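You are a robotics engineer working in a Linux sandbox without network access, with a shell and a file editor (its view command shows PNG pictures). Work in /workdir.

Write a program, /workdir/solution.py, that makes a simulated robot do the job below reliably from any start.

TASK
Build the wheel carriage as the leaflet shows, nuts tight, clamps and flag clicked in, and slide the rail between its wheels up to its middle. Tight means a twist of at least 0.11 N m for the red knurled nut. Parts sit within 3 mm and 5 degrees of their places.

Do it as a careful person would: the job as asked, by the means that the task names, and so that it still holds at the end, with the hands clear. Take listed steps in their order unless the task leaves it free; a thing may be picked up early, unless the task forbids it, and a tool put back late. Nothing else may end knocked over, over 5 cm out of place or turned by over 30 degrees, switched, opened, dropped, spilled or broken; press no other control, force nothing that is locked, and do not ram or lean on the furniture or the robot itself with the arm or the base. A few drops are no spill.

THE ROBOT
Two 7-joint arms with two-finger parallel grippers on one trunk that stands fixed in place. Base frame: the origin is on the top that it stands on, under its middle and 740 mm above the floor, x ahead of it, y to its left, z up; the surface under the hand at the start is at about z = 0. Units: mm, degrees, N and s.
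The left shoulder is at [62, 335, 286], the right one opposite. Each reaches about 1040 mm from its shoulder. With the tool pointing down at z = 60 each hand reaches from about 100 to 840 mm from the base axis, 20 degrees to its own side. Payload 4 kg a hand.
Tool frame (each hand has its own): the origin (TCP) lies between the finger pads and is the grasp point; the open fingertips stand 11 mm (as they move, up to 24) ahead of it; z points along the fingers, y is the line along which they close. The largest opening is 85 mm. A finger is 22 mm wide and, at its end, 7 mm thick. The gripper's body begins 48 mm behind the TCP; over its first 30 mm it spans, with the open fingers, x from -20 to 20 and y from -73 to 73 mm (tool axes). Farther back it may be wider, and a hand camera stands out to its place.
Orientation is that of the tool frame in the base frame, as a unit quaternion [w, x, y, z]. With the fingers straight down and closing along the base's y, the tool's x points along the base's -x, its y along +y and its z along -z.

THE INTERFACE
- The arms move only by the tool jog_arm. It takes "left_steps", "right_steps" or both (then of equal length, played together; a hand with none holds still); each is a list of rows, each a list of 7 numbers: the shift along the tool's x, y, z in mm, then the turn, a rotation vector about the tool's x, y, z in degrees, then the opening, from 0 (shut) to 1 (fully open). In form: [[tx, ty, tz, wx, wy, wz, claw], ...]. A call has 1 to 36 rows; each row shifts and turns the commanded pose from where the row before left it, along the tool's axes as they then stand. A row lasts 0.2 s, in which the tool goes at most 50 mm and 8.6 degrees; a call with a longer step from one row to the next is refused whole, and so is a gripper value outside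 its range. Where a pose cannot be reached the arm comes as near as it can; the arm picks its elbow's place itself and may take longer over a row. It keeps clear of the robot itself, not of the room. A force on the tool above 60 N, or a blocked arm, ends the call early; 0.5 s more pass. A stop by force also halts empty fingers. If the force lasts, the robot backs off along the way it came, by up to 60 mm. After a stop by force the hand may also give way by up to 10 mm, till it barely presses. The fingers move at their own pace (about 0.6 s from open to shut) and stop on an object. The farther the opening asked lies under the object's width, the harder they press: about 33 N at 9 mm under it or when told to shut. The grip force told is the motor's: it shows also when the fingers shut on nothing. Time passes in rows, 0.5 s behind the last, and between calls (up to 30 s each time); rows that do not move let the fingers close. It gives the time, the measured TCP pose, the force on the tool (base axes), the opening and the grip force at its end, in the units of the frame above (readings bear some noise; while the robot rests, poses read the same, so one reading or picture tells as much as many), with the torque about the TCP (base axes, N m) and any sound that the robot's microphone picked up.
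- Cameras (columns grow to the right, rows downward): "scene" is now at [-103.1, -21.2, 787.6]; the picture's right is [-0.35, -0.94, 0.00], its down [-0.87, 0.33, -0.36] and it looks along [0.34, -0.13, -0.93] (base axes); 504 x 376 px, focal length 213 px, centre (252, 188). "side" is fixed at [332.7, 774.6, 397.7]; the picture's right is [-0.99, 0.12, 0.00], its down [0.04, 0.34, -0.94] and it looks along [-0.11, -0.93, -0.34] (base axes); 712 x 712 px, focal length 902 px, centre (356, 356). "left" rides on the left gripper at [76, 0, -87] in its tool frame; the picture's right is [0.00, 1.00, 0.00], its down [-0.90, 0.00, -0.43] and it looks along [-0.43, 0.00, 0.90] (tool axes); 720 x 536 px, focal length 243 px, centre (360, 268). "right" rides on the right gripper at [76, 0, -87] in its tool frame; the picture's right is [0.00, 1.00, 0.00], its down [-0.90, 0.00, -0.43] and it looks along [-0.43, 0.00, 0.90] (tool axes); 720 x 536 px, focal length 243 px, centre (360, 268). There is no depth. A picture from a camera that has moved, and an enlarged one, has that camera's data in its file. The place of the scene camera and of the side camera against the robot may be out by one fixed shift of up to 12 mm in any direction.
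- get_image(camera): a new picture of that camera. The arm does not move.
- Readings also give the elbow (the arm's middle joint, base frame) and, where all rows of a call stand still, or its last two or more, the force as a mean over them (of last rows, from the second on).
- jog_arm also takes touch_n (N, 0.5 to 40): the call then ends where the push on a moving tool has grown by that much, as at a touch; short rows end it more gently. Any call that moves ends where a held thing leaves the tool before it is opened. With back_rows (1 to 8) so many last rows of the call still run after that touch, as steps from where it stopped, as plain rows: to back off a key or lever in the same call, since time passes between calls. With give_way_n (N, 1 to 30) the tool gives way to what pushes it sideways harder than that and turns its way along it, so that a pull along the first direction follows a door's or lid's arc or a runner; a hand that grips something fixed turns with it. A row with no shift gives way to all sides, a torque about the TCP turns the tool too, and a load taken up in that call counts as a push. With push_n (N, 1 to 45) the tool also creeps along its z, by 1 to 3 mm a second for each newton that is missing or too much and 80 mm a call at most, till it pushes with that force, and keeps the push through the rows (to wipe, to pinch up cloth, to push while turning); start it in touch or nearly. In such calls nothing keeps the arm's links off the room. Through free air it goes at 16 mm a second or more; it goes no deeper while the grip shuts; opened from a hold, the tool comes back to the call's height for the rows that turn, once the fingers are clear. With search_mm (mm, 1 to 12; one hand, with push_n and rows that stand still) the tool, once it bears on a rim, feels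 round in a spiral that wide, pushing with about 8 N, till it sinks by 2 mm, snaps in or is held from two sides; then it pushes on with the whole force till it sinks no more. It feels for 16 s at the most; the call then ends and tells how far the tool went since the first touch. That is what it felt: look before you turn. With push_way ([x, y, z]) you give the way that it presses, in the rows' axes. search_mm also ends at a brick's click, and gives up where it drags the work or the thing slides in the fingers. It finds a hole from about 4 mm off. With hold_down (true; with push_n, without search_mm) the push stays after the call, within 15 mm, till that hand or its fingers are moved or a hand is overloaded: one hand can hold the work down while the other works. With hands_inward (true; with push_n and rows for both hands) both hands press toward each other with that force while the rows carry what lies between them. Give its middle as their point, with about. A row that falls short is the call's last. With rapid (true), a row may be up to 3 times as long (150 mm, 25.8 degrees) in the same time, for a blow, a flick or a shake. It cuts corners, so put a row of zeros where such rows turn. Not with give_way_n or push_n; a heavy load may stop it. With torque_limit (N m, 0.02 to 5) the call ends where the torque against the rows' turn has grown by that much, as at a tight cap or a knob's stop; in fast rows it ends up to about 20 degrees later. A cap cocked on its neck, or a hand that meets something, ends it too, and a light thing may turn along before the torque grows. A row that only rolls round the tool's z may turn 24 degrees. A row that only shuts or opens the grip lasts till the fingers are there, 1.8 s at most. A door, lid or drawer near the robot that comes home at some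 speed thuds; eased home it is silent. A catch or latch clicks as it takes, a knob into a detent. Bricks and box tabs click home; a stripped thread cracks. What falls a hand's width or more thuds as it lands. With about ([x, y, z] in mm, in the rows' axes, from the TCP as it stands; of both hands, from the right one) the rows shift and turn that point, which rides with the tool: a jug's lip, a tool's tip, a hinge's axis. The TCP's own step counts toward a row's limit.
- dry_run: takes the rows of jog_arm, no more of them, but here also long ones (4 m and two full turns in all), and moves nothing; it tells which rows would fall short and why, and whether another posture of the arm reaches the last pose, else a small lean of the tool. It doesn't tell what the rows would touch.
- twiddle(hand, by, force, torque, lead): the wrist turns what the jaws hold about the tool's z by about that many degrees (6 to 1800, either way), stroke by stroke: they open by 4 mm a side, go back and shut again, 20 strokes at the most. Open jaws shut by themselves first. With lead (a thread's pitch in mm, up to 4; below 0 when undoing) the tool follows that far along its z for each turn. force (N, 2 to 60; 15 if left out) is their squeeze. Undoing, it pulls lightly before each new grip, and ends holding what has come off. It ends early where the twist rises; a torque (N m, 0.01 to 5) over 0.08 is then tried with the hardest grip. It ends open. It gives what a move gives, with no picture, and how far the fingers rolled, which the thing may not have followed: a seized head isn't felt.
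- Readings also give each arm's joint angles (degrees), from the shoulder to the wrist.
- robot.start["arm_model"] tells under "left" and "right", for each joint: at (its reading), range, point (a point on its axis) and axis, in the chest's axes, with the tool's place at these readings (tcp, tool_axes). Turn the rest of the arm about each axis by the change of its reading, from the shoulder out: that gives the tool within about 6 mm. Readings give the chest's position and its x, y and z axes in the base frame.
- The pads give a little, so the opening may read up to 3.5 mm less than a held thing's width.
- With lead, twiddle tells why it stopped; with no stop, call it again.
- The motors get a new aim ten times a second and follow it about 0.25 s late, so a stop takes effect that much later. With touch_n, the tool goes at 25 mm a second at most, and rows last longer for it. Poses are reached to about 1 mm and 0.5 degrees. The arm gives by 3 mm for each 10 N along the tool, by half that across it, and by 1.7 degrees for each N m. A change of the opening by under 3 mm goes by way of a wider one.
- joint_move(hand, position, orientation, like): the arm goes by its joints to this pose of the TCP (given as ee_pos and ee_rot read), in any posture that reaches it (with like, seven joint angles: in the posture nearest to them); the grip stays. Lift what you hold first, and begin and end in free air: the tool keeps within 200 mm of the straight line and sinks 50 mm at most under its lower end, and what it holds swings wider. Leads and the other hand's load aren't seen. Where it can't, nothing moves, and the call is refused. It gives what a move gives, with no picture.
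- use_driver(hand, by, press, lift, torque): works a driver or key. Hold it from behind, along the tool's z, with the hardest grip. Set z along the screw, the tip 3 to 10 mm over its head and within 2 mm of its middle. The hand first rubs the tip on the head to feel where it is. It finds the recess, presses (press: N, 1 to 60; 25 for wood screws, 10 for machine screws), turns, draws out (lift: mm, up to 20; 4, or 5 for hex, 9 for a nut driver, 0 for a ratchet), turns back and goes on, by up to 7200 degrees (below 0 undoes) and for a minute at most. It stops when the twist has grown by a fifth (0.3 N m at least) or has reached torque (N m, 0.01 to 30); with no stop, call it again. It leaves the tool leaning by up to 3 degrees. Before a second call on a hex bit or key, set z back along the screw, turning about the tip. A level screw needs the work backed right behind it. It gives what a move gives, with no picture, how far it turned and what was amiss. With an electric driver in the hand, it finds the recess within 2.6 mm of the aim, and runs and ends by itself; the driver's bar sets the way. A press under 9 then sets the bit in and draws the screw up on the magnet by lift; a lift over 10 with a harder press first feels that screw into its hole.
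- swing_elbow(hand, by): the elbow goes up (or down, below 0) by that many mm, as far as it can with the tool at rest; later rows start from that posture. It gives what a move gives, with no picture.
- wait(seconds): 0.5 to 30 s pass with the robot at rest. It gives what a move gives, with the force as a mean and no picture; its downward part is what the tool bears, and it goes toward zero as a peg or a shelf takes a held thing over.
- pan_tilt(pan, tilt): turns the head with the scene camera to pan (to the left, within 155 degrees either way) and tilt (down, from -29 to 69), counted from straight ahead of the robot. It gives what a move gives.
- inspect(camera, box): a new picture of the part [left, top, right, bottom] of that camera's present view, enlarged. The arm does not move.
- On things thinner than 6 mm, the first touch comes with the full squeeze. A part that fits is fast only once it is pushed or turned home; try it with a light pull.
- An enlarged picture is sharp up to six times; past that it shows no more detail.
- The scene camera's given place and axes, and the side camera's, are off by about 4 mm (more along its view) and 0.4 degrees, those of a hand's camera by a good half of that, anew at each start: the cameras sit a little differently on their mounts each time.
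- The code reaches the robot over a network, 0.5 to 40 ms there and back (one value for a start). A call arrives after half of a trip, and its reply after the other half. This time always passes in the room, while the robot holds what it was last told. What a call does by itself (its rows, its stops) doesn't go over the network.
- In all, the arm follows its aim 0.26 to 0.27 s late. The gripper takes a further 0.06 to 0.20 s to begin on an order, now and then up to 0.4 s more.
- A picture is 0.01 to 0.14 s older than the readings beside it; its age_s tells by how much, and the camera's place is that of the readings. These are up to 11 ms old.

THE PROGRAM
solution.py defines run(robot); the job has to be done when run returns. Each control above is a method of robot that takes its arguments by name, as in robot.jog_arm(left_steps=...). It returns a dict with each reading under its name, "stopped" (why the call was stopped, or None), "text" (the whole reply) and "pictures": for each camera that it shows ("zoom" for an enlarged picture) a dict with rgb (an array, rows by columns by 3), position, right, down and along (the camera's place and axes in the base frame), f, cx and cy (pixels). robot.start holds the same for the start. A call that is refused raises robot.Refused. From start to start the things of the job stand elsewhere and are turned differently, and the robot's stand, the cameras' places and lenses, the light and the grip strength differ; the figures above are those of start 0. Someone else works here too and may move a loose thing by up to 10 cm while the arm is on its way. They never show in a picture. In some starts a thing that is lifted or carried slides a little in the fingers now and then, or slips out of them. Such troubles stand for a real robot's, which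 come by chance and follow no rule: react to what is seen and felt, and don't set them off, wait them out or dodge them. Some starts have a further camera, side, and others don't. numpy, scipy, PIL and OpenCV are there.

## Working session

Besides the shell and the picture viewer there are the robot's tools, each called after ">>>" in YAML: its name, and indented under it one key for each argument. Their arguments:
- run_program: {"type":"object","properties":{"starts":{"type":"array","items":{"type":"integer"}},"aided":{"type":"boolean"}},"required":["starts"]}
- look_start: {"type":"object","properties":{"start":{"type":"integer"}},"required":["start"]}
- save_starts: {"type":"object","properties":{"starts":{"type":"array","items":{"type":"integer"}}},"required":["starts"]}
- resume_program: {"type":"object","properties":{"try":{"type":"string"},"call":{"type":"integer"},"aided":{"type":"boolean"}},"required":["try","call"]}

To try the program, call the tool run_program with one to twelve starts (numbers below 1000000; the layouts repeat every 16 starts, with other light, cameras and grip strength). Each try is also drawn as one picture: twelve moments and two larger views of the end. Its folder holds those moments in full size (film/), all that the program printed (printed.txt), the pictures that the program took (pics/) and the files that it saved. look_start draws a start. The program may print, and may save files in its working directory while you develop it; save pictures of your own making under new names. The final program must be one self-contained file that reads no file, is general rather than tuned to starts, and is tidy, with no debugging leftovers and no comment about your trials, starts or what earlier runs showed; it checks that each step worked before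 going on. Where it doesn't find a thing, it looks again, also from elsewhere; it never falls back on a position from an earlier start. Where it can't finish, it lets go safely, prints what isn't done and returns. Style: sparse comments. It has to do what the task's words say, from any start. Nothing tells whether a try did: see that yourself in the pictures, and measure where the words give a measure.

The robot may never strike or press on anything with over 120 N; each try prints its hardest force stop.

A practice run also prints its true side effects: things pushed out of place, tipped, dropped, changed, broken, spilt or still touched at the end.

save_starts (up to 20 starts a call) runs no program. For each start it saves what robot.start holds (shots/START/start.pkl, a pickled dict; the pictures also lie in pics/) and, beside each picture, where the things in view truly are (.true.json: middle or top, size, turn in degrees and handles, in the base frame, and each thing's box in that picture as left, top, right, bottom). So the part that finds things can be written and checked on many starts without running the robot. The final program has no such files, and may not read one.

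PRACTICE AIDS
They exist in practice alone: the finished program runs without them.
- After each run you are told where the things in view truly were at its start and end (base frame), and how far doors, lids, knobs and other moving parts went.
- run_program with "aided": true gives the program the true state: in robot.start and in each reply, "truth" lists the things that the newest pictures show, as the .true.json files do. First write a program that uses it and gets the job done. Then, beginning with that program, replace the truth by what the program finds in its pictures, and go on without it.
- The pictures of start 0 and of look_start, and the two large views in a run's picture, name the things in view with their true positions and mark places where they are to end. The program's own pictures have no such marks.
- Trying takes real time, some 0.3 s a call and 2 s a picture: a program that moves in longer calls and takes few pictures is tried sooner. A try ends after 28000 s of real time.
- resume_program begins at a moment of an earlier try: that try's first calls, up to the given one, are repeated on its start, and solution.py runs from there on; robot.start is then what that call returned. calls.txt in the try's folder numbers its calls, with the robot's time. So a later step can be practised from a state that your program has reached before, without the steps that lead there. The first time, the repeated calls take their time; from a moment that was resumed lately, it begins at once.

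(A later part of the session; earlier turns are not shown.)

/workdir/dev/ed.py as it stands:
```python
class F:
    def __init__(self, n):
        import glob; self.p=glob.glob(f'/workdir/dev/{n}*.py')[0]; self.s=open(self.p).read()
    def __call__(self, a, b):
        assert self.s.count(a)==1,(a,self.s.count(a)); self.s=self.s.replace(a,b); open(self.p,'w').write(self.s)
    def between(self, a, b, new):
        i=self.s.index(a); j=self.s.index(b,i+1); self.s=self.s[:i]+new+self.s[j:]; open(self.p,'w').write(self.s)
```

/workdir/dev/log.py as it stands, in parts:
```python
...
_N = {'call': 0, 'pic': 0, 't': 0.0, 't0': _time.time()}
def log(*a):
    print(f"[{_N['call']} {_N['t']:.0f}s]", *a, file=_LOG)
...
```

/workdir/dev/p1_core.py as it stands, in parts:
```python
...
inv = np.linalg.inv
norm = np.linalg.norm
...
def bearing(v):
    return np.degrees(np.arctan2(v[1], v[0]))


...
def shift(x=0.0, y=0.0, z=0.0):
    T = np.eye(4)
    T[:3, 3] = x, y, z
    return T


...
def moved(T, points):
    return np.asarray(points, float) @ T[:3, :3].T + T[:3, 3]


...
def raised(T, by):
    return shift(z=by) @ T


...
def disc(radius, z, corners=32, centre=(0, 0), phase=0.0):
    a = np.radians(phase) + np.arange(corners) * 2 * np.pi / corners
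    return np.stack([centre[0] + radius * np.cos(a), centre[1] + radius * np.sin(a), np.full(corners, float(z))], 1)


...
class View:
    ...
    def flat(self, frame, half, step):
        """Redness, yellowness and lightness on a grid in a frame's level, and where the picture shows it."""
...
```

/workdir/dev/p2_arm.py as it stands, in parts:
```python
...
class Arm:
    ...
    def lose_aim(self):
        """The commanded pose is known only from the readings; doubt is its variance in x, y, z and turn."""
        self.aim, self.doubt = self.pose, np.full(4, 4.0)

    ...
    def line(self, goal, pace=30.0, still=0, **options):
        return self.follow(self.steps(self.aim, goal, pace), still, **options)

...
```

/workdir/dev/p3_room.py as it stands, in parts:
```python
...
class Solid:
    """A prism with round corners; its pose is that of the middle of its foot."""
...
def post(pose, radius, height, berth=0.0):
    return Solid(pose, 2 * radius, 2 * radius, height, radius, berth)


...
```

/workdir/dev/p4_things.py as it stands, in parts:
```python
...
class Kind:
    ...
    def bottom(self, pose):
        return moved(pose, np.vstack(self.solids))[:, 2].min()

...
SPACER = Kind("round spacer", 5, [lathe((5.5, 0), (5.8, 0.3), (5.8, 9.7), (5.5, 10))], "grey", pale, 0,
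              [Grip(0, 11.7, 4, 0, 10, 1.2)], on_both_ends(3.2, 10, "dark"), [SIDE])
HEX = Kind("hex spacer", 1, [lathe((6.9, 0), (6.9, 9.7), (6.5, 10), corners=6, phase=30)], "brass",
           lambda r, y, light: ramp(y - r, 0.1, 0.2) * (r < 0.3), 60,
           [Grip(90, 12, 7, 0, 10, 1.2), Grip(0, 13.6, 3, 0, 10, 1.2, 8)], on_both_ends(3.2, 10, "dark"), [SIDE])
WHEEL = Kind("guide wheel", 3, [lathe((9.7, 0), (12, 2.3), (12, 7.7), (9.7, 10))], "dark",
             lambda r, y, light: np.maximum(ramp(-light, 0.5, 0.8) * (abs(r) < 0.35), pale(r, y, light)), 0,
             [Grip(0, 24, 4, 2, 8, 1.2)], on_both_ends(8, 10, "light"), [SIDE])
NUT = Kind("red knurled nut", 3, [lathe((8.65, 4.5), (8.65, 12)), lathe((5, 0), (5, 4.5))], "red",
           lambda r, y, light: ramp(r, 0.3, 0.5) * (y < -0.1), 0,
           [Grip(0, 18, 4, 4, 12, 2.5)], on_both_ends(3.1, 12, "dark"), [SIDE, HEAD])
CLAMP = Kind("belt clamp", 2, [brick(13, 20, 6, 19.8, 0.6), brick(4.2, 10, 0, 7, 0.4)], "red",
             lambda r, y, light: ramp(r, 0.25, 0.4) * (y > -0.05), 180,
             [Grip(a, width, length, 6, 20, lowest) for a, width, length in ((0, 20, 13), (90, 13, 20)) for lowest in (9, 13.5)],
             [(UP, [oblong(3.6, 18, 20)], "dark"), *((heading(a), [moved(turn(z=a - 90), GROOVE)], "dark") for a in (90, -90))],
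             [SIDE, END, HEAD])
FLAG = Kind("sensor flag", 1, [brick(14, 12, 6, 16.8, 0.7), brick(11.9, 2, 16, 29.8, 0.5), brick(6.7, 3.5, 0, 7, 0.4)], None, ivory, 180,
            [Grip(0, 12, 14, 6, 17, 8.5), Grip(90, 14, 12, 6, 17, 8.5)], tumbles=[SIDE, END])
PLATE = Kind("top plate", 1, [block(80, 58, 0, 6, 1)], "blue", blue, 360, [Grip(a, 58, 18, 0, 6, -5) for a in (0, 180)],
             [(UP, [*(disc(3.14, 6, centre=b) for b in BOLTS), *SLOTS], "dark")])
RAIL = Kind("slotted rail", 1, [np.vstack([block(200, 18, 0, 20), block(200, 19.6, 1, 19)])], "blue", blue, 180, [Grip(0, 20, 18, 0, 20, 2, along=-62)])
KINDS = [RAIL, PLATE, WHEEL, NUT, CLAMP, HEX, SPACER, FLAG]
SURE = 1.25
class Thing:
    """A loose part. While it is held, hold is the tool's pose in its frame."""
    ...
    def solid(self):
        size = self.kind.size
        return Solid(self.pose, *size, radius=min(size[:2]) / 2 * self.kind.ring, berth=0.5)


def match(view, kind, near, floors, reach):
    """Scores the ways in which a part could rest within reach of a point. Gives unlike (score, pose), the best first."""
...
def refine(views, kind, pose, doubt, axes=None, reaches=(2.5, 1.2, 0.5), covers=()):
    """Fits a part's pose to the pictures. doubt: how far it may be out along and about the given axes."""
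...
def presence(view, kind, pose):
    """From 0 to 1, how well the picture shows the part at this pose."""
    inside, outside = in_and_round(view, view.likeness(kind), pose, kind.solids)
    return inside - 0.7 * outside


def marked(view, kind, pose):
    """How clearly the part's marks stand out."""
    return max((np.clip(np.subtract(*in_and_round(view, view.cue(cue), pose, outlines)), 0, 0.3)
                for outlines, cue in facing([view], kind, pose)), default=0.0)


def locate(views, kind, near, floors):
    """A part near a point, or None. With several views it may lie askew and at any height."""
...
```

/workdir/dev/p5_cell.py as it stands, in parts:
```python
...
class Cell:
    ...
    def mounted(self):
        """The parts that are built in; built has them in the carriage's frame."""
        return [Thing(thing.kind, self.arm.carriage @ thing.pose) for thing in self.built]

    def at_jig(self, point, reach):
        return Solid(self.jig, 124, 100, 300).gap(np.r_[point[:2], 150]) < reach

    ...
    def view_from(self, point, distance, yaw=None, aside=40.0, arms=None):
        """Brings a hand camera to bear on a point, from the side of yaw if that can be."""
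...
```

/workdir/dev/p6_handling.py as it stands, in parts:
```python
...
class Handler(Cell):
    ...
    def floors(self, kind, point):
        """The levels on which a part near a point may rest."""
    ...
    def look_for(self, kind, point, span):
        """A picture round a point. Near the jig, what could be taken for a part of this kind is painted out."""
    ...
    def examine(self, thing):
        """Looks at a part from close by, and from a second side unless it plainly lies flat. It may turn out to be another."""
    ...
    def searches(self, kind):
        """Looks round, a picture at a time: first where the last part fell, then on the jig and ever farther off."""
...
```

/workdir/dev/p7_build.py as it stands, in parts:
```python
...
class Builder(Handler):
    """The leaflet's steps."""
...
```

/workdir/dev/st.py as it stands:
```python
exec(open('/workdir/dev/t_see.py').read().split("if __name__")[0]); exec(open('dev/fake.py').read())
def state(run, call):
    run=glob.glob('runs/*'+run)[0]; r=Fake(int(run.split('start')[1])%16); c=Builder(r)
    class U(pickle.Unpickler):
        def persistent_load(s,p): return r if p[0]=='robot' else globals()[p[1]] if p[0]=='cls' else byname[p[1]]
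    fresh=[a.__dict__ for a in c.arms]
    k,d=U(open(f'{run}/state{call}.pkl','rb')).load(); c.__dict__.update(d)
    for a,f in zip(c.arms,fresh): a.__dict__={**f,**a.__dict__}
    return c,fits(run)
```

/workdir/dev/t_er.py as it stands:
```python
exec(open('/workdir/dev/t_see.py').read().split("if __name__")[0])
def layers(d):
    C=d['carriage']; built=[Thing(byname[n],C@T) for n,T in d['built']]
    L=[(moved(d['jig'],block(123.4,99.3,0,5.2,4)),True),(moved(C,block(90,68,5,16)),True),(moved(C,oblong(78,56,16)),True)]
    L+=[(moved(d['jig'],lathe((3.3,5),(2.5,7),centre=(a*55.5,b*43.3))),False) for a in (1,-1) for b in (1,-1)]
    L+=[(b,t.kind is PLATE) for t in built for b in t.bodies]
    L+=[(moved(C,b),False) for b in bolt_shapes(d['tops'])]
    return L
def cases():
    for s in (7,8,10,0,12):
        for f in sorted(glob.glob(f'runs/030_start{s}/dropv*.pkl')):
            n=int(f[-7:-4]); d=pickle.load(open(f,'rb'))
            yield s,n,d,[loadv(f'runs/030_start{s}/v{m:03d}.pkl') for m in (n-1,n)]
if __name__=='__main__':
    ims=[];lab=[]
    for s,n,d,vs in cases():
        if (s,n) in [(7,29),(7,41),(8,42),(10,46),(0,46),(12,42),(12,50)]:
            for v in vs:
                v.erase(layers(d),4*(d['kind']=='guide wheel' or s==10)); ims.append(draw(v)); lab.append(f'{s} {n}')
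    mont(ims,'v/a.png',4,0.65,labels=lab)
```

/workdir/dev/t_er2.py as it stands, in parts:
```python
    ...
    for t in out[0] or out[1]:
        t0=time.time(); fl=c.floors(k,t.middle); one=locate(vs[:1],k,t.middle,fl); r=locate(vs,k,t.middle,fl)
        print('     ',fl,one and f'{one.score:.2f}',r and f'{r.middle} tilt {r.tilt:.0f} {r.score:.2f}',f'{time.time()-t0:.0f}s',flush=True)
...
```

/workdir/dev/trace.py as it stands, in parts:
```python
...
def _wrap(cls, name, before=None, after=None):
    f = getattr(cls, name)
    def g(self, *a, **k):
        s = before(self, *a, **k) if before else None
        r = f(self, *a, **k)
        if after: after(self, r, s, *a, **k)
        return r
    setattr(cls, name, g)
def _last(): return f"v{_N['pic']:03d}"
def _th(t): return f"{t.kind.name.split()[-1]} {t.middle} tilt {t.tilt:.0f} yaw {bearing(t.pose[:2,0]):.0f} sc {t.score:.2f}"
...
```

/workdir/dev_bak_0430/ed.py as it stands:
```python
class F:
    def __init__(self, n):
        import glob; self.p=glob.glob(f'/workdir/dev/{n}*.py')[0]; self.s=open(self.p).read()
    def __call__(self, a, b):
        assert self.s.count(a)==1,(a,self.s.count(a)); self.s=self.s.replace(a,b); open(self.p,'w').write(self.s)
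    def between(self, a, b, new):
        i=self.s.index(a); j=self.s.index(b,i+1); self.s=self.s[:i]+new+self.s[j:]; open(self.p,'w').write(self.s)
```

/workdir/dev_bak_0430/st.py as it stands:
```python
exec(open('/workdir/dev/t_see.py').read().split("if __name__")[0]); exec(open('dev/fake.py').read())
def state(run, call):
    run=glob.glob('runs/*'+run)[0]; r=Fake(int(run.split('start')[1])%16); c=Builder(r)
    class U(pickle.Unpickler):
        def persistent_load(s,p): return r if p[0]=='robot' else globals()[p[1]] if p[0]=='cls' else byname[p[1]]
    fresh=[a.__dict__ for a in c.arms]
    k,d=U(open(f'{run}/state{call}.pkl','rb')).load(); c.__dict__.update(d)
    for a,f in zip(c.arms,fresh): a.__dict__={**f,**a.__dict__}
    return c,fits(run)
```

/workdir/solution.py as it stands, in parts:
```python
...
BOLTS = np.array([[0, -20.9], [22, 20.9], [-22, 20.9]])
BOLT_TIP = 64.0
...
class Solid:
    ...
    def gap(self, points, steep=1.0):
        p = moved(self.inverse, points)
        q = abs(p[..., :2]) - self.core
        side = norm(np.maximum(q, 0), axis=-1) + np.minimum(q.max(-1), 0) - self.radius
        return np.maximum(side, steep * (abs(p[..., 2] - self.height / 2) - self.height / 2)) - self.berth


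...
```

View /workdir/v/a.png

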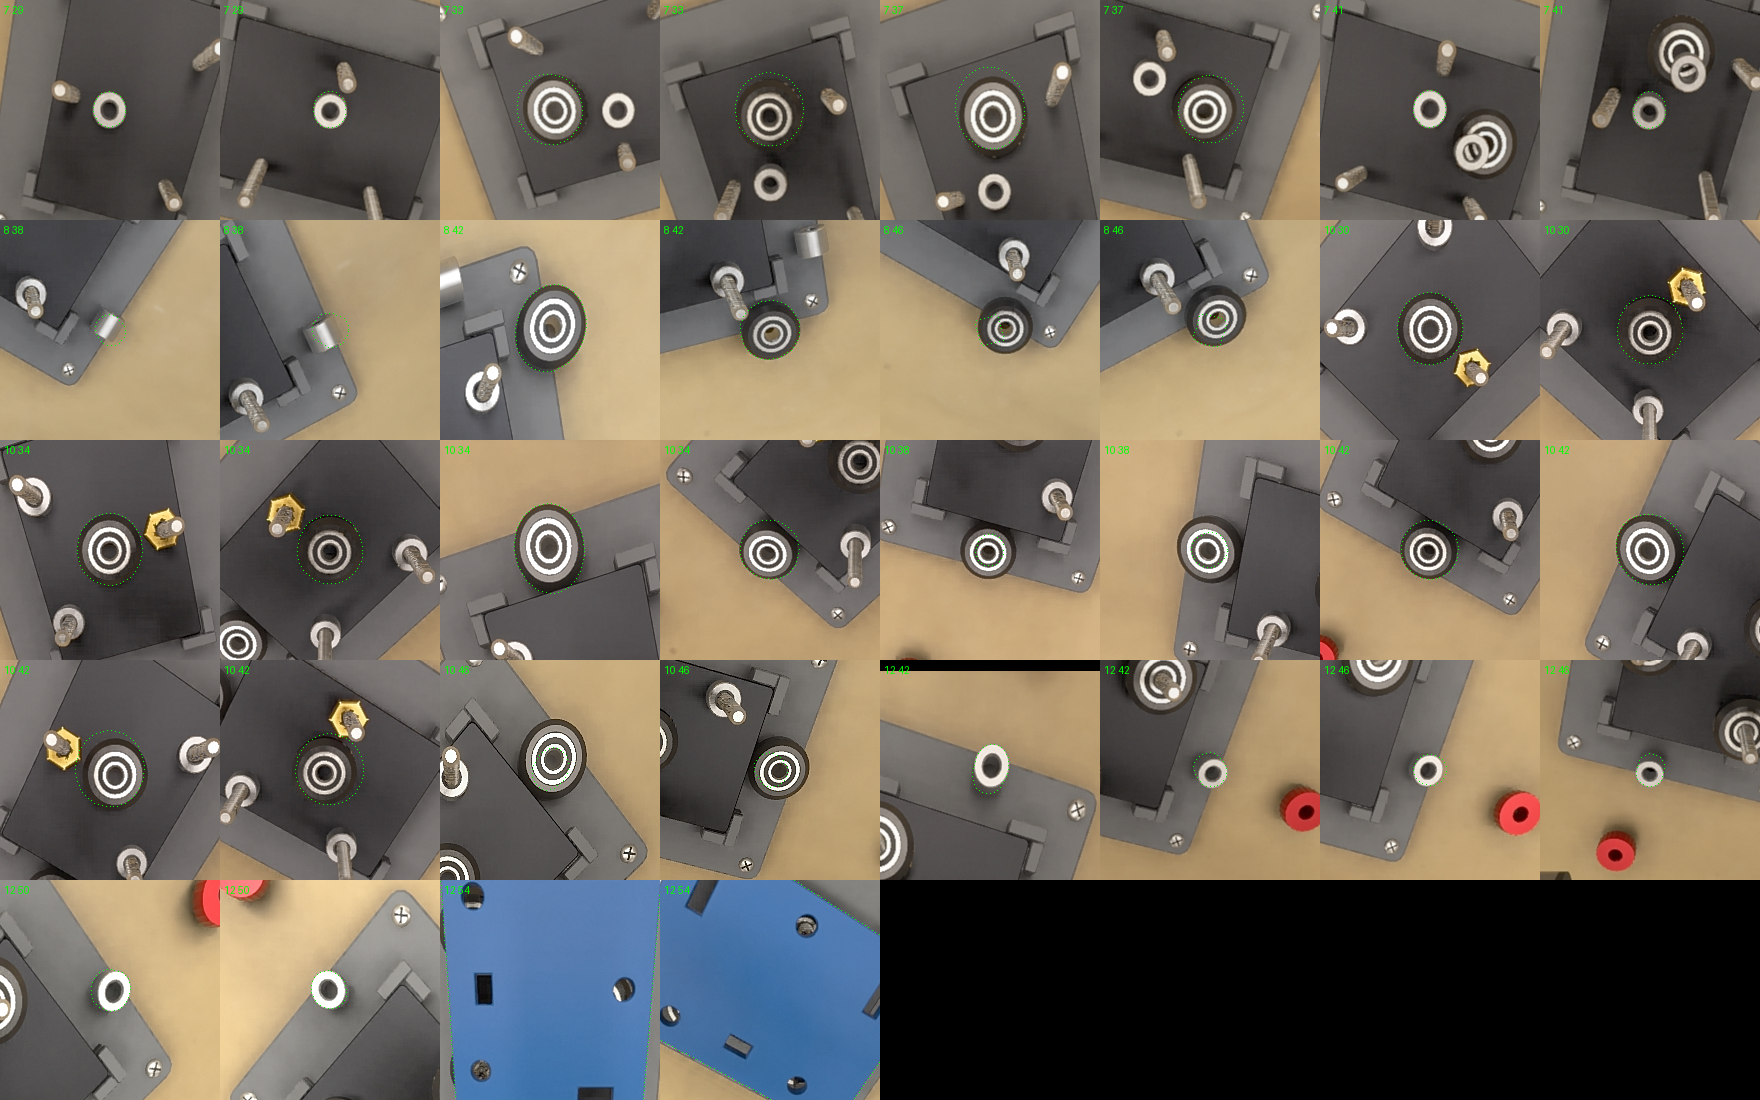

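```bash
cd /workdir && python3 - <<'E'
exec(open('dev/ed.py').read())
f=F('p4')
f.between('def locate(views','    thing, start = max','''def locate(views, kind, near, floors):
    """A part near a point, or None. With several views it may lie askew and at any height.

    A grey part on the jig is dim to see; it is fitted from more starts and should rest where it is borne.
    """
    def fit(start, lifting, tilting):
        spins = kind.period or abs(start[2, 2]) < 0.5
        doubt = [3, 3, 4 * lifting, 3 * tilting, 3 * tilting, 10 * bool(spins)]
        share, pose = refine(views, kind, start, doubt, reaches=(3 + kind.radius / 30, 2, 1, 0.5))
        score = np.mean([presence(view, kind, pose) + marked(view, kind, pose) for view in views])
        score += 0.05 * pose[2, 2] - 0.05 * np.clip(min(levels) - 1.5 - kind.bottom(pose), 0, 3)
        if dim:
            off = min(abs(kind.bottom(pose) - z) for z in floors(kind, moved(pose, kind.middle), 1.5))
            score += 0.3 * share - 0.15 * lifting - 0.08 * min(off, 4)
        return Thing(kind, pose, score + 0.5 * share)

    several, dim, levels = len(views) > 1, kind.grey and views[0].erased, floors(kind, near)
    starts = [start for view in views for score, start in match(view, kind, near, levels, 12) if score > 0.4 - 0.1 * dim]
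    fits = [(fit(start, several, several), start) for start in starts]
    if dim and several:
        fits += [(fit(shift(*aside) @ start, False, False), start) for start in starts for aside in (np.zeros(3), *disc(3, 0, 4))]
''')
f('(0.7 - 0.1 * dim + 0.25 * (kind.ring and not dim))','(0.95 if kind.ring and not dim else 0.7)')
f=F('p6')
f.between('    def floors(self','        if kind is PLATE:','''    def floors(self, kind, point, slack=8.0):
        """The levels on which a part within slack of a point may rest."""
        if self.at_jig(point, 10):
            C = self.arm.carriage
            solids = [Solid(self.jig, 124, 100, 5.2), Solid(C, 80, 58, 16), *(thing.solid for thing in self.mounted()),
                      *(post(C @ shift(*b), 0, BOLT_TIP) for b in BOLTS if kind in (PLATE, NUT))]
            tops = [(round(solid.corners[:, 2].max()), solid.gap(np.r_[point[:2], solid.corners[:, 2].mean()], 99)) for solid in solids]
            least = max((top for top, gap in tops if gap < 4 - slack and top < BOLT_TIP), default=0)
            return sorted({top for top, gap in [*tops, (0, 0)] if gap < slack + 25 * kind.large and top >= least})
''')
f('''        floors = self.floors(kind, near)
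        for _ in range(2):''','''        for _ in range(2):''')
f('seen = locate(views, kind, near, floors)','seen = locate(views, kind, near, self.floors)')
f('locate(views, other, near, floors)','locate(views, other, near, self.floors)')
E
sed -i 's/t.middle,fl)/t.middle,c.floors)/g' dev/t_er2.py;  python3 dev/t_er2.py 7,8,10,12 | grep -v "\[\], \[\]"
```

```text
7 29 round spacer truth [[375.0, -250.0, 21.0]] spots [['[ 375. -250.   21.] 1.01'], ['[ 375. -249.   21.] 0.99']]
      [16] 1.98 [ 374.67 -249.69   21.  ] tilt 0 1.73 1s
7 33 guide wheel truth [[363.0, -229.0, 21.0]] spots [['[ 365. -232.   21.] 0.60'], ['[ 374. -249.   21.] 0.73', '[ 362. -228.   21.] 0.79']]
      [16] 1.06 [ 362.93 -229.58   21.  ] tilt 0 1.64 1s
7 37 guide wheel truth [[363.0, -229.0, 21.0]] spots [['[ 367. -232.   21.] 0.57'], ['[ 366. -229.   21.] 0.59']]
      [16] 1.08 [ 362.95 -229.35   21.  ] tilt 0 1.27 1s
7 41 round spacer truth [[369.0, -230.0, 31.0], [375.0, -250.0, 21.0]] spots [['[ 374. -250.   21.] 0.99'], ['[ 375. -250.   21.] 0.99']]
      [16] 2.08 [ 374.45 -249.67   21.  ] tilt 0 1.80 1s
8 38 round spacer truth [[262.0, 67.0, 12.0]] spots [['[262.  71.   5.] 0.57'], ['[265.  71.   5.] 0.55']]
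      [0, 5] 0.86 [261.82  67.76  10.8 ] tilt 90 0.84 3s
8 42 guide wheel truth [[294.0, 45.0, 11.0]] spots [['[294.  45.  10.] 0.96'], ['[294.  46.  10.] 0.88', '[265.  65.  10.] 0.49']]Traceback (most recent call last):
  File "/workdir/dev/t_er2.py", line 20, in <module>
    t0=time.time(); fl=c.floors(k,t.middle); one=locate(vs[:1],k,t.middle,c.floors); r=locate(vs,k,t.middle,c.floors)
                                                                                       ~~~~~~^^^^^^^^^^^^^^^^^^^^^^^^
  File "dev/p4_things.py", line 238, in locate
    fits += [(fit(shift(*aside) @ start, False, False), start) for start in starts for aside in (np.zeros(3), *disc(3, 0, 4))]
              ~~~^^^^^^^^^^^^^^^^^^^^^^^^^^^^^^^^^^^^^
  File "dev/p4_things.py", line 230, in fit
    off = min(abs(kind.bottom(pose) - z) for z in floors(kind, moved(pose, kind.middle), 1.5))
ValueError: min() iterable argument is empty
```

View /workdir/v/a.png

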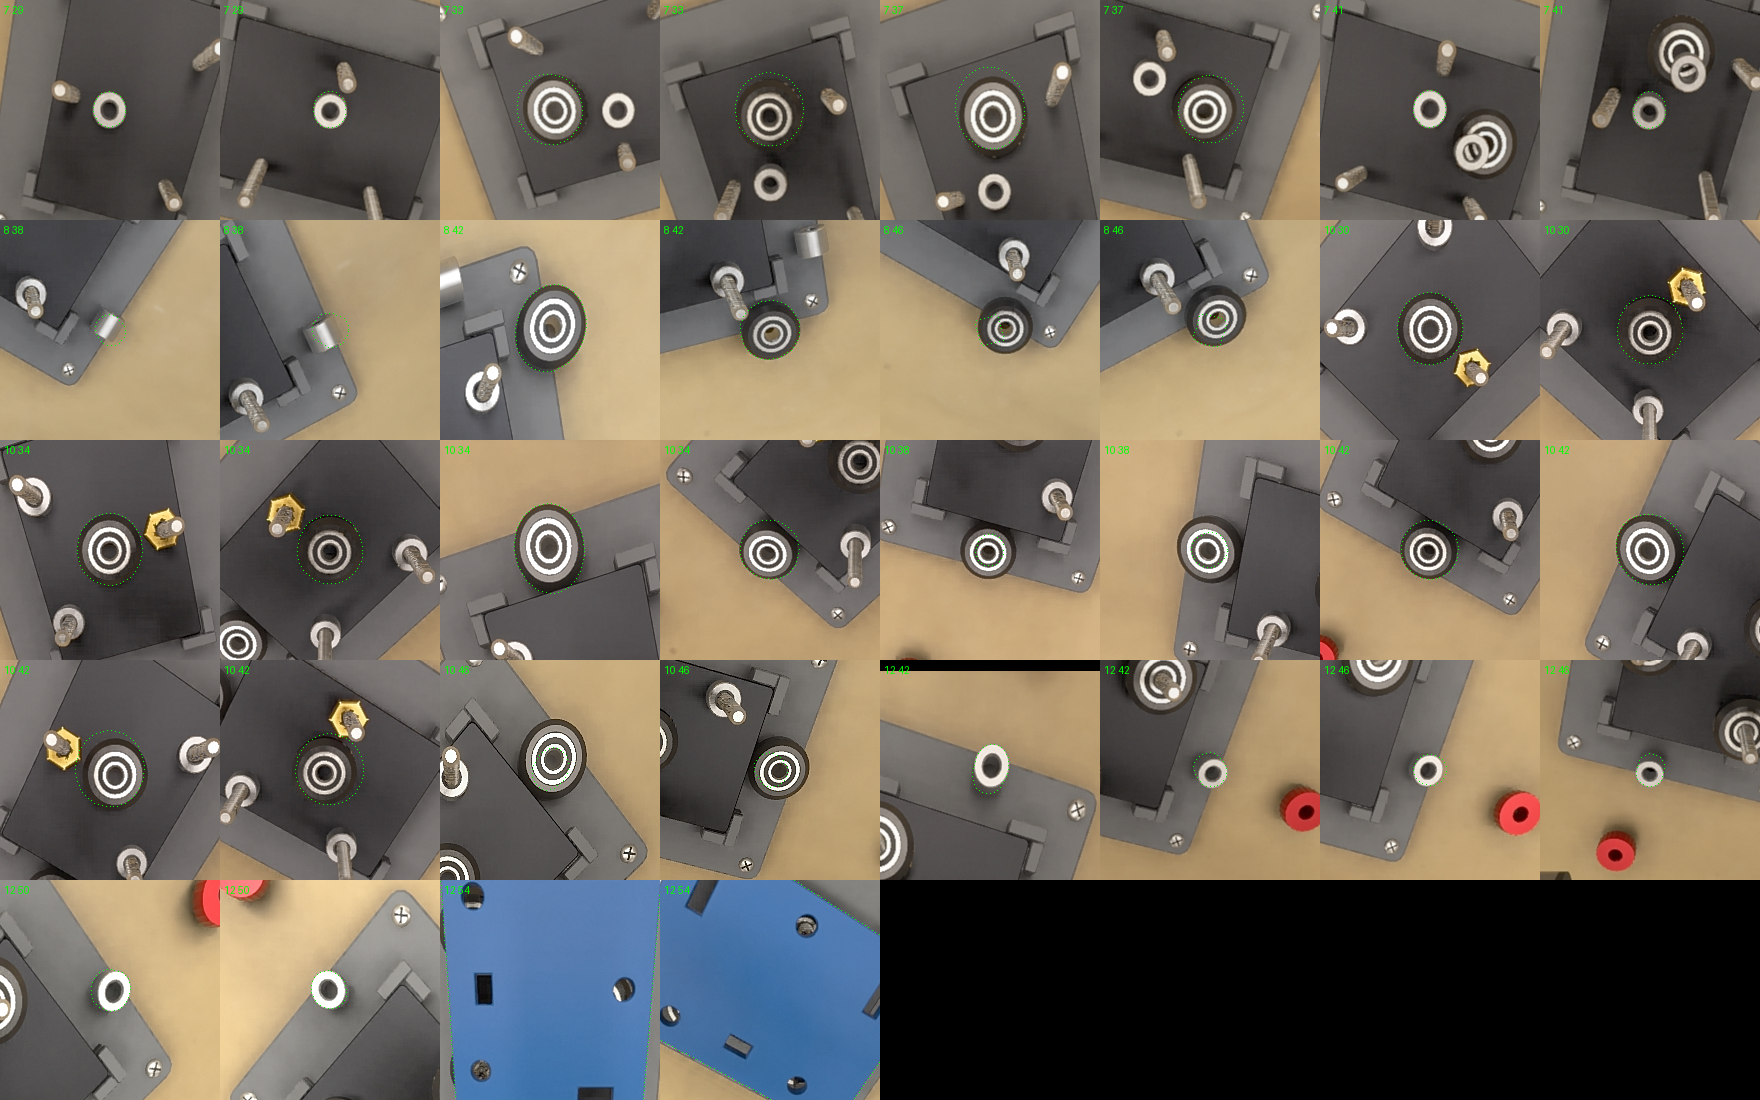

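```bash
cd /workdir && python3 - <<'E'
exec(open('dev/ed.py').read())
f=F('p6')
f('gap < 4 - slack and','gap < 3 - slack and')
f.between('    def examine(self','    def searches(self','''    def examine(self, thing):
        """Looks at a part from close by, and from a second side unless it plainly lies flat. It may turn out to be another."""
        kind, near, views, seen = thing.kind, thing.middle, [], None
        self.arm.opening, cramped = max(self.arm.opening, 36), self.at_jig(near, 10)
        distance = max(130 if kind.large else 90, (self.carriage_height + 50 - near[2]) * cramped)
        for _ in range(2):
            yaw = bearing(self.arm.aim[:2, 0]) + 90 * np.sign(-self.arm.sign * self.arm.joints[6] or 1) if views else None
            if not self.view_from(near, distance, yaw, 20 * cramped, [self.arm] if views else None):
                break
            views.append(self.look_for(kind, near, max(3 * kind.radius, 80)))
            seen = locate(views, kind, near, self.floors)
            if not cramped:
                if seen is None or (kind.large or kind.ring and seen.tilt < 1) and seen.score > SURE:
                    break
                near = seen.middle
        if seen is None:
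            return False
        if kind.grey and seen.score < SURE and not cramped:
            rivals = [locate(views, other, near, self.floors) for other in KINDS if other.grey and other is not kind and self.wanted[other]]
            seen = max(filter(None, [seen, *rivals]), key=lambda one: one.score)
        thing.kind, thing.pose, thing.score, thing.examined = seen.kind, seen.pose, 1 + seen.score, True
        return seen.kind is kind

''')
E
cat > dev/drop.py <<'E'

# dev: let go of held parts at random moments near the jig
import random as _rnd
_D = {'cell': None, 'armed': None, 'rng': None, 'count': collections.Counter(), 'step': None}
_P = globals().get('_P', {'ring': 0.45, 'other': 0.8})
def _arm_drop(c, r, s, t, o):
    _D['cell'], _D['armed'] = c, None
    rng = _D['rng'] = _D['rng'] or _rnd.Random(int(abs(c.jig[0, 3]) * 1e4))
    early = t.kind in (HEX, SPACER, WHEEL)
    if _D['count'][_N['step']] == 0 and rng.random() < _P['ring' if early else 'other']:
        m = rng.random()
        if t.kind is RAIL: _D['armed'] = ('rail', rng.uniform(5, 150))
        elif m < 0.6: _D['armed'] = ('near', rng.uniform(25, 85))
        elif m < 0.8: _D['armed'] = ('low', rng.uniform(67, 85))
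        else: _D['armed'] = ('low', rng.uniform(54, 62))
_wrap(Handler, 'pick', after=_arm_drop)
_follow = Arm.follow
def _follow_drop(arm, poses, still=0, **options):
    c, poses = _D['cell'], list(poses)
    if c and c.held is not None and _D['armed'] and poses and arm is c.arm and not set(options) - {'touch_n'}:
        mode, x = _D['armed']
        P = [moved(inv(arm.carriage), (T @ inv(c.held.hold))[:3, 3]) for T in poses]
        hit = [norm(p[:2]) < x and p[2] > 60 if mode == 'near' else norm(p[:2]) < 40 and p[2] < x if mode == 'low' else abs(p[1]) < 6 and abs(p[0]) < x and p[2] < 26 for p in P]
        if any(hit):
            k = hit.index(True)
            if k and (stop := _follow(arm, poses[:k], 0, **options)): return stop
            _D['armed'] = None; _D['count'][_N['step']] += 1
            log('DROP', c.held.kind.name, mode, P[k])
            opening = arm.opening; arm.opening = c.span + 7
            _follow(arm, poses[k:k + 1], 3); arm.opening = opening
            if mode != 'near' and P[k][2] < 64 and c.held.kind in (NUT, CLAMP, FLAG, RAIL):
                _follow(arm, [arm.aim], 1) if False else None
                arm.width = 0; arm.reply = dict(arm.reply, stopped='left')
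            else: _follow(arm, [arm.aim], 3)
            arm.lose_aim()
            return 'the held thing left the tool'
    return _follow(arm, poses, still, **options)
Arm.follow = _follow_drop
def _no_tighten(self, nut, bolt):
    self.arm.opening = 28; self.arm.line(raised(self.arm.aim, 40), 10)
Builder.tighten = _no_tighten
_wrap(Handler, 'scan_jig', after=lambda c, r, s, k, y: log('scan jig', _last(), [_th(t) for t in c.things if c.at_jig(t.middle, 30)]))
_wrap(Handler, 'regrip', after=lambda c, r, s, p: log('regrip', r, c.arm.width))
E
python3 dev/t_er2.py 7,8,10,12 | grep -v "\[\], \[\]" | grep -B1 "^  " | cut -c1-100 | tail -32; ./mk.sh dev/log.py dev/trace.py dev/drop.py; cat dev/t_plan.py | head -30; cat dev/fake.py | head -50
```

```text
7 33 guide wheel truth [[363.0, -229.0, 21.0]] spots [['[ 365. -232.   21.] 0.60'], ['[ 374. -249.  
      [16] 1.06 [ 362.93 -229.58   21.  ] tilt 0 1.64 1s
7 37 guide wheel truth [[363.0, -229.0, 21.0]] spots [['[ 367. -232.   21.] 0.57'], ['[ 366. -229.  
      [16] 1.08 [ 362.95 -229.35   21.  ] tilt 0 1.27 2s
7 41 round spacer truth [[369.0, -230.0, 31.0], [375.0, -250.0, 21.0]] spots [['[ 374. -250.   21.] 
      [16] 2.08 [ 374.45 -249.67   21.  ] tilt 0 1.80 1s
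8 38 round spacer truth [[262.0, 67.0, 12.0]] spots [['[262.  71.   5.] 0.57'], ['[265.  71.   5.] 0
      [0, 5] 0.86 [261.82  67.76  10.8 ] tilt 90 0.84 3s
8 42 guide wheel truth [[294.0, 45.0, 11.0]] spots [['[294.  45.  10.] 0.96'], ['[294.  46.  10.] 0.
      [0, 5] 1.72 [294.01  45.68  10.  ] tilt 0 1.73 1s
8 46 round spacer truth [] spots [['[299.  43.   5.] 0.66'], ['[298.  42.  10.] 0.69']]
      [0, 5] 0.89 [299.09  40.73   5.8 ] tilt 90 0.82 3s
10 30 guide wheel truth [[307.0, -172.0, 21.0]] spots [['[ 308. -172.   21.] 0.70'], ['[ 304. -171. 
      [16] 1.47 [ 306.7  -171.77   21.  ] tilt 0 1.59 2s
10 34 guide wheel truth [[307.0, -172.0, 21.0], [345.0, -210.0, 11.0]] spots [['[ 309. -172.   21.] 
      [16] 1.45 [ 307.03 -171.71   21.  ] tilt 0 1.54 1s
      [5] 1.41 [ 345.67 -209.06   10.  ] tilt 0 1.61 1s
10 38 round spacer truth [] spots [['[ 346. -208.   10.] 0.64'], ['[ 310. -172.   21.] 0.68', '[ 346
      [5] 1.25 [ 345.76 -208.94   10.  ] tilt 0 1.23 1s
10 42 guide wheel truth [[307.0, -172.0, 21.0], [345.0, -210.0, 11.0]] spots [['[ 346. -210.   10.] 
      [5] 1.74 [ 345.58 -209.13   10.  ] tilt 0 1.56 1s
      [16] 1.07 [ 306.99 -171.89   21.  ] tilt 0 1.40 2s
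10 46 round spacer truth [] spots [['[ 341. -209.   10.] 0.64'], ['[ 343. -210.   10.] 0.66', '[ 308
      [5] 1.07 [ 340.97 -209.18   10.  ] tilt 0 1.16 1s
12 42 round spacer truth [[306.0, -255.0, 11.0]] spots [['[ 307. -258.    5.] 0.89'], ['[ 306. -259.
      [0, 5] 1.75 [ 305.23 -256.02   10.  ] tilt 0 1.62 3s
12 46 round spacer truth [[306.0, -255.0, 11.0]] spots [['[ 307. -258.    5.] 0.92'], ['[ 309. -259.
      [0, 5] 1.72 [ 305.25 -255.97   10.  ] tilt 0 1.42 3s
12 50 round spacer truth [[306.0, -255.0, 11.0]] spots [['[ 306. -259.    5.] 0.89'], ['[ 307. -255.
      [0, 5] 1.66 [ 305.91 -255.54   10.  ] tilt 0 1.53 3s
12 54 top plate truth [[273.0, -214.0, 67.0]] spots [['[ 273. -213.   67.] 0.98'], ['[ 273. -213.   
      [16, 26, 36, 64] 1.76 [ 272.89 -213.26   67.2 ] tilt 0 1.77 2s
exec(open('/workdir/dev/h.py').read()); exec(open('dev/fake.py').read())
import time
for s in range(16):
    t0=time.time(); r=Fake(s); c=Cell(r); c.find_workplace()
    for a in c.arms: c.unfold(a); c.park(a)
    order = sorted(c.arms, key=lambda a: -norm(a.shoulder - c.jig[:3,3])); c.arm=order[1]; out=[]
    try:
        for arm in order:
            outward = bearing(c.jig[:3, 3] - arm.shoulder)
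            for yaw, distance, aside in ((110, 135, 60), (35, 110, 15), (-35, 135, 60), (-110, 110, 15)):
                out.append(int(c.view_from(c.jig[:3, 3] + 20 * UP, distance, outward + arm.sign * -yaw, aside, [arm])))
        for u, v in ((-230,-110),(-230,110),(0,110),(230,110),(230,-110),(0,-110)):
            out.append(c.arm.side[0] if c.view_from(moved(c.jig,[u,v,0]),230) else '-')
        c.park(c.arm)
    except Trouble as e: out.append(str(e))
    g=min(gaps(c.furniture,[shift()],r.k[x].links(q))[0] for x,q in r.trail)
    print(s,''.join(map(str,out)),round(r.t),'lifts',r.lifts,getattr(r,'jumps',0),'link gap',round(g),[round(bearing(a.reach(a.aim))) for a in c.arms],round(time.time()-t0,1))
"""kinematic stand-in for offline planning tests"""
class Fake:
    class Refused(Exception): pass
    def __init__(self, s):
        self.start = pickle.load(open(f'/workdir/shots/{s}/start.pkl','rb')); self.t=0; self.lifts=0
        self.k = {x: Arm(self, x) for x in ('left','right')}
        self.q = {x: self.k[x].joints for x in self.k}; self.T = {x: self.k[x].pose for x in self.k}; self.w={x:85. for x in self.k}; self.trail=[]
    def reply(self, text=''):
        r = dict(stopped=None, text=text, time_s=self.t)
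        for x in self.k:
            a,b,c,w = Rotation.from_matrix(self.T[x][:3,:3]).as_quat()
            r.update({x+'_ee_pos': self.T[x][:3,3], x+'_ee_rot': [w,a,b,c], x+'_ft_force':[0,0,0], x+'_torque':[0,0,0], x+'_grip_width': self.w[x], x+'_joint angles': self.q[x]})
        return r
    def play(self, k, real):
        x = 'left' if 'left_steps' in k else 'right'; a=self.k[x]; T,q=self.T[x],self.q[x]; bad=False
        for r in k[x+'_steps']:
            G = T@shift(*r[:3])@turn(*r[3:6])
            if real: assert norm(r[:3])<=50 and norm(r[3:6])<=8.6, r
            for P in a.steps(T,G): q=a.track(q,P)
            T=G; bad |= a.leeway(q)<0 or norm(a.chain(q)[2][:3,3]-T[:3,3])>3
            if real: self.trail.append((x,q)); self.t+=.2; self.w[x]=r[6]*85
        if real: self.T[x],self.q[x]=T,q; self.t+=.5
        return self.reply(('out of reach' if real else 'would fall short') if bad else '')
    def jog_arm(self, **k): return self.play(k, True)
    def dry_run(self, **k): return self.play(k, False)
    def swing_elbow(self, hand, by):
        a=self.k[hand]; self.q[hand]=a.track(a.track((a.posture(self.T[hand])[0]+self.q[hand])/2, self.T[hand]),self.T[hand]); self.t+=2; self.lifts+=1; return self.reply()
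    def joint_move(self, hand, position, orientation, like):
        w,x,y,z=orientation; T=shift(*position); T[:3,:3]=Rotation.from_quat([x,y,z,w]).as_matrix(); a=self.k[hand]
        self.jumps=getattr(self,'jumps',0)+1
        self.T[hand]=T; self.q[hand]=a.track(np.array(like),T); self.t+=4; return self.reply()
```

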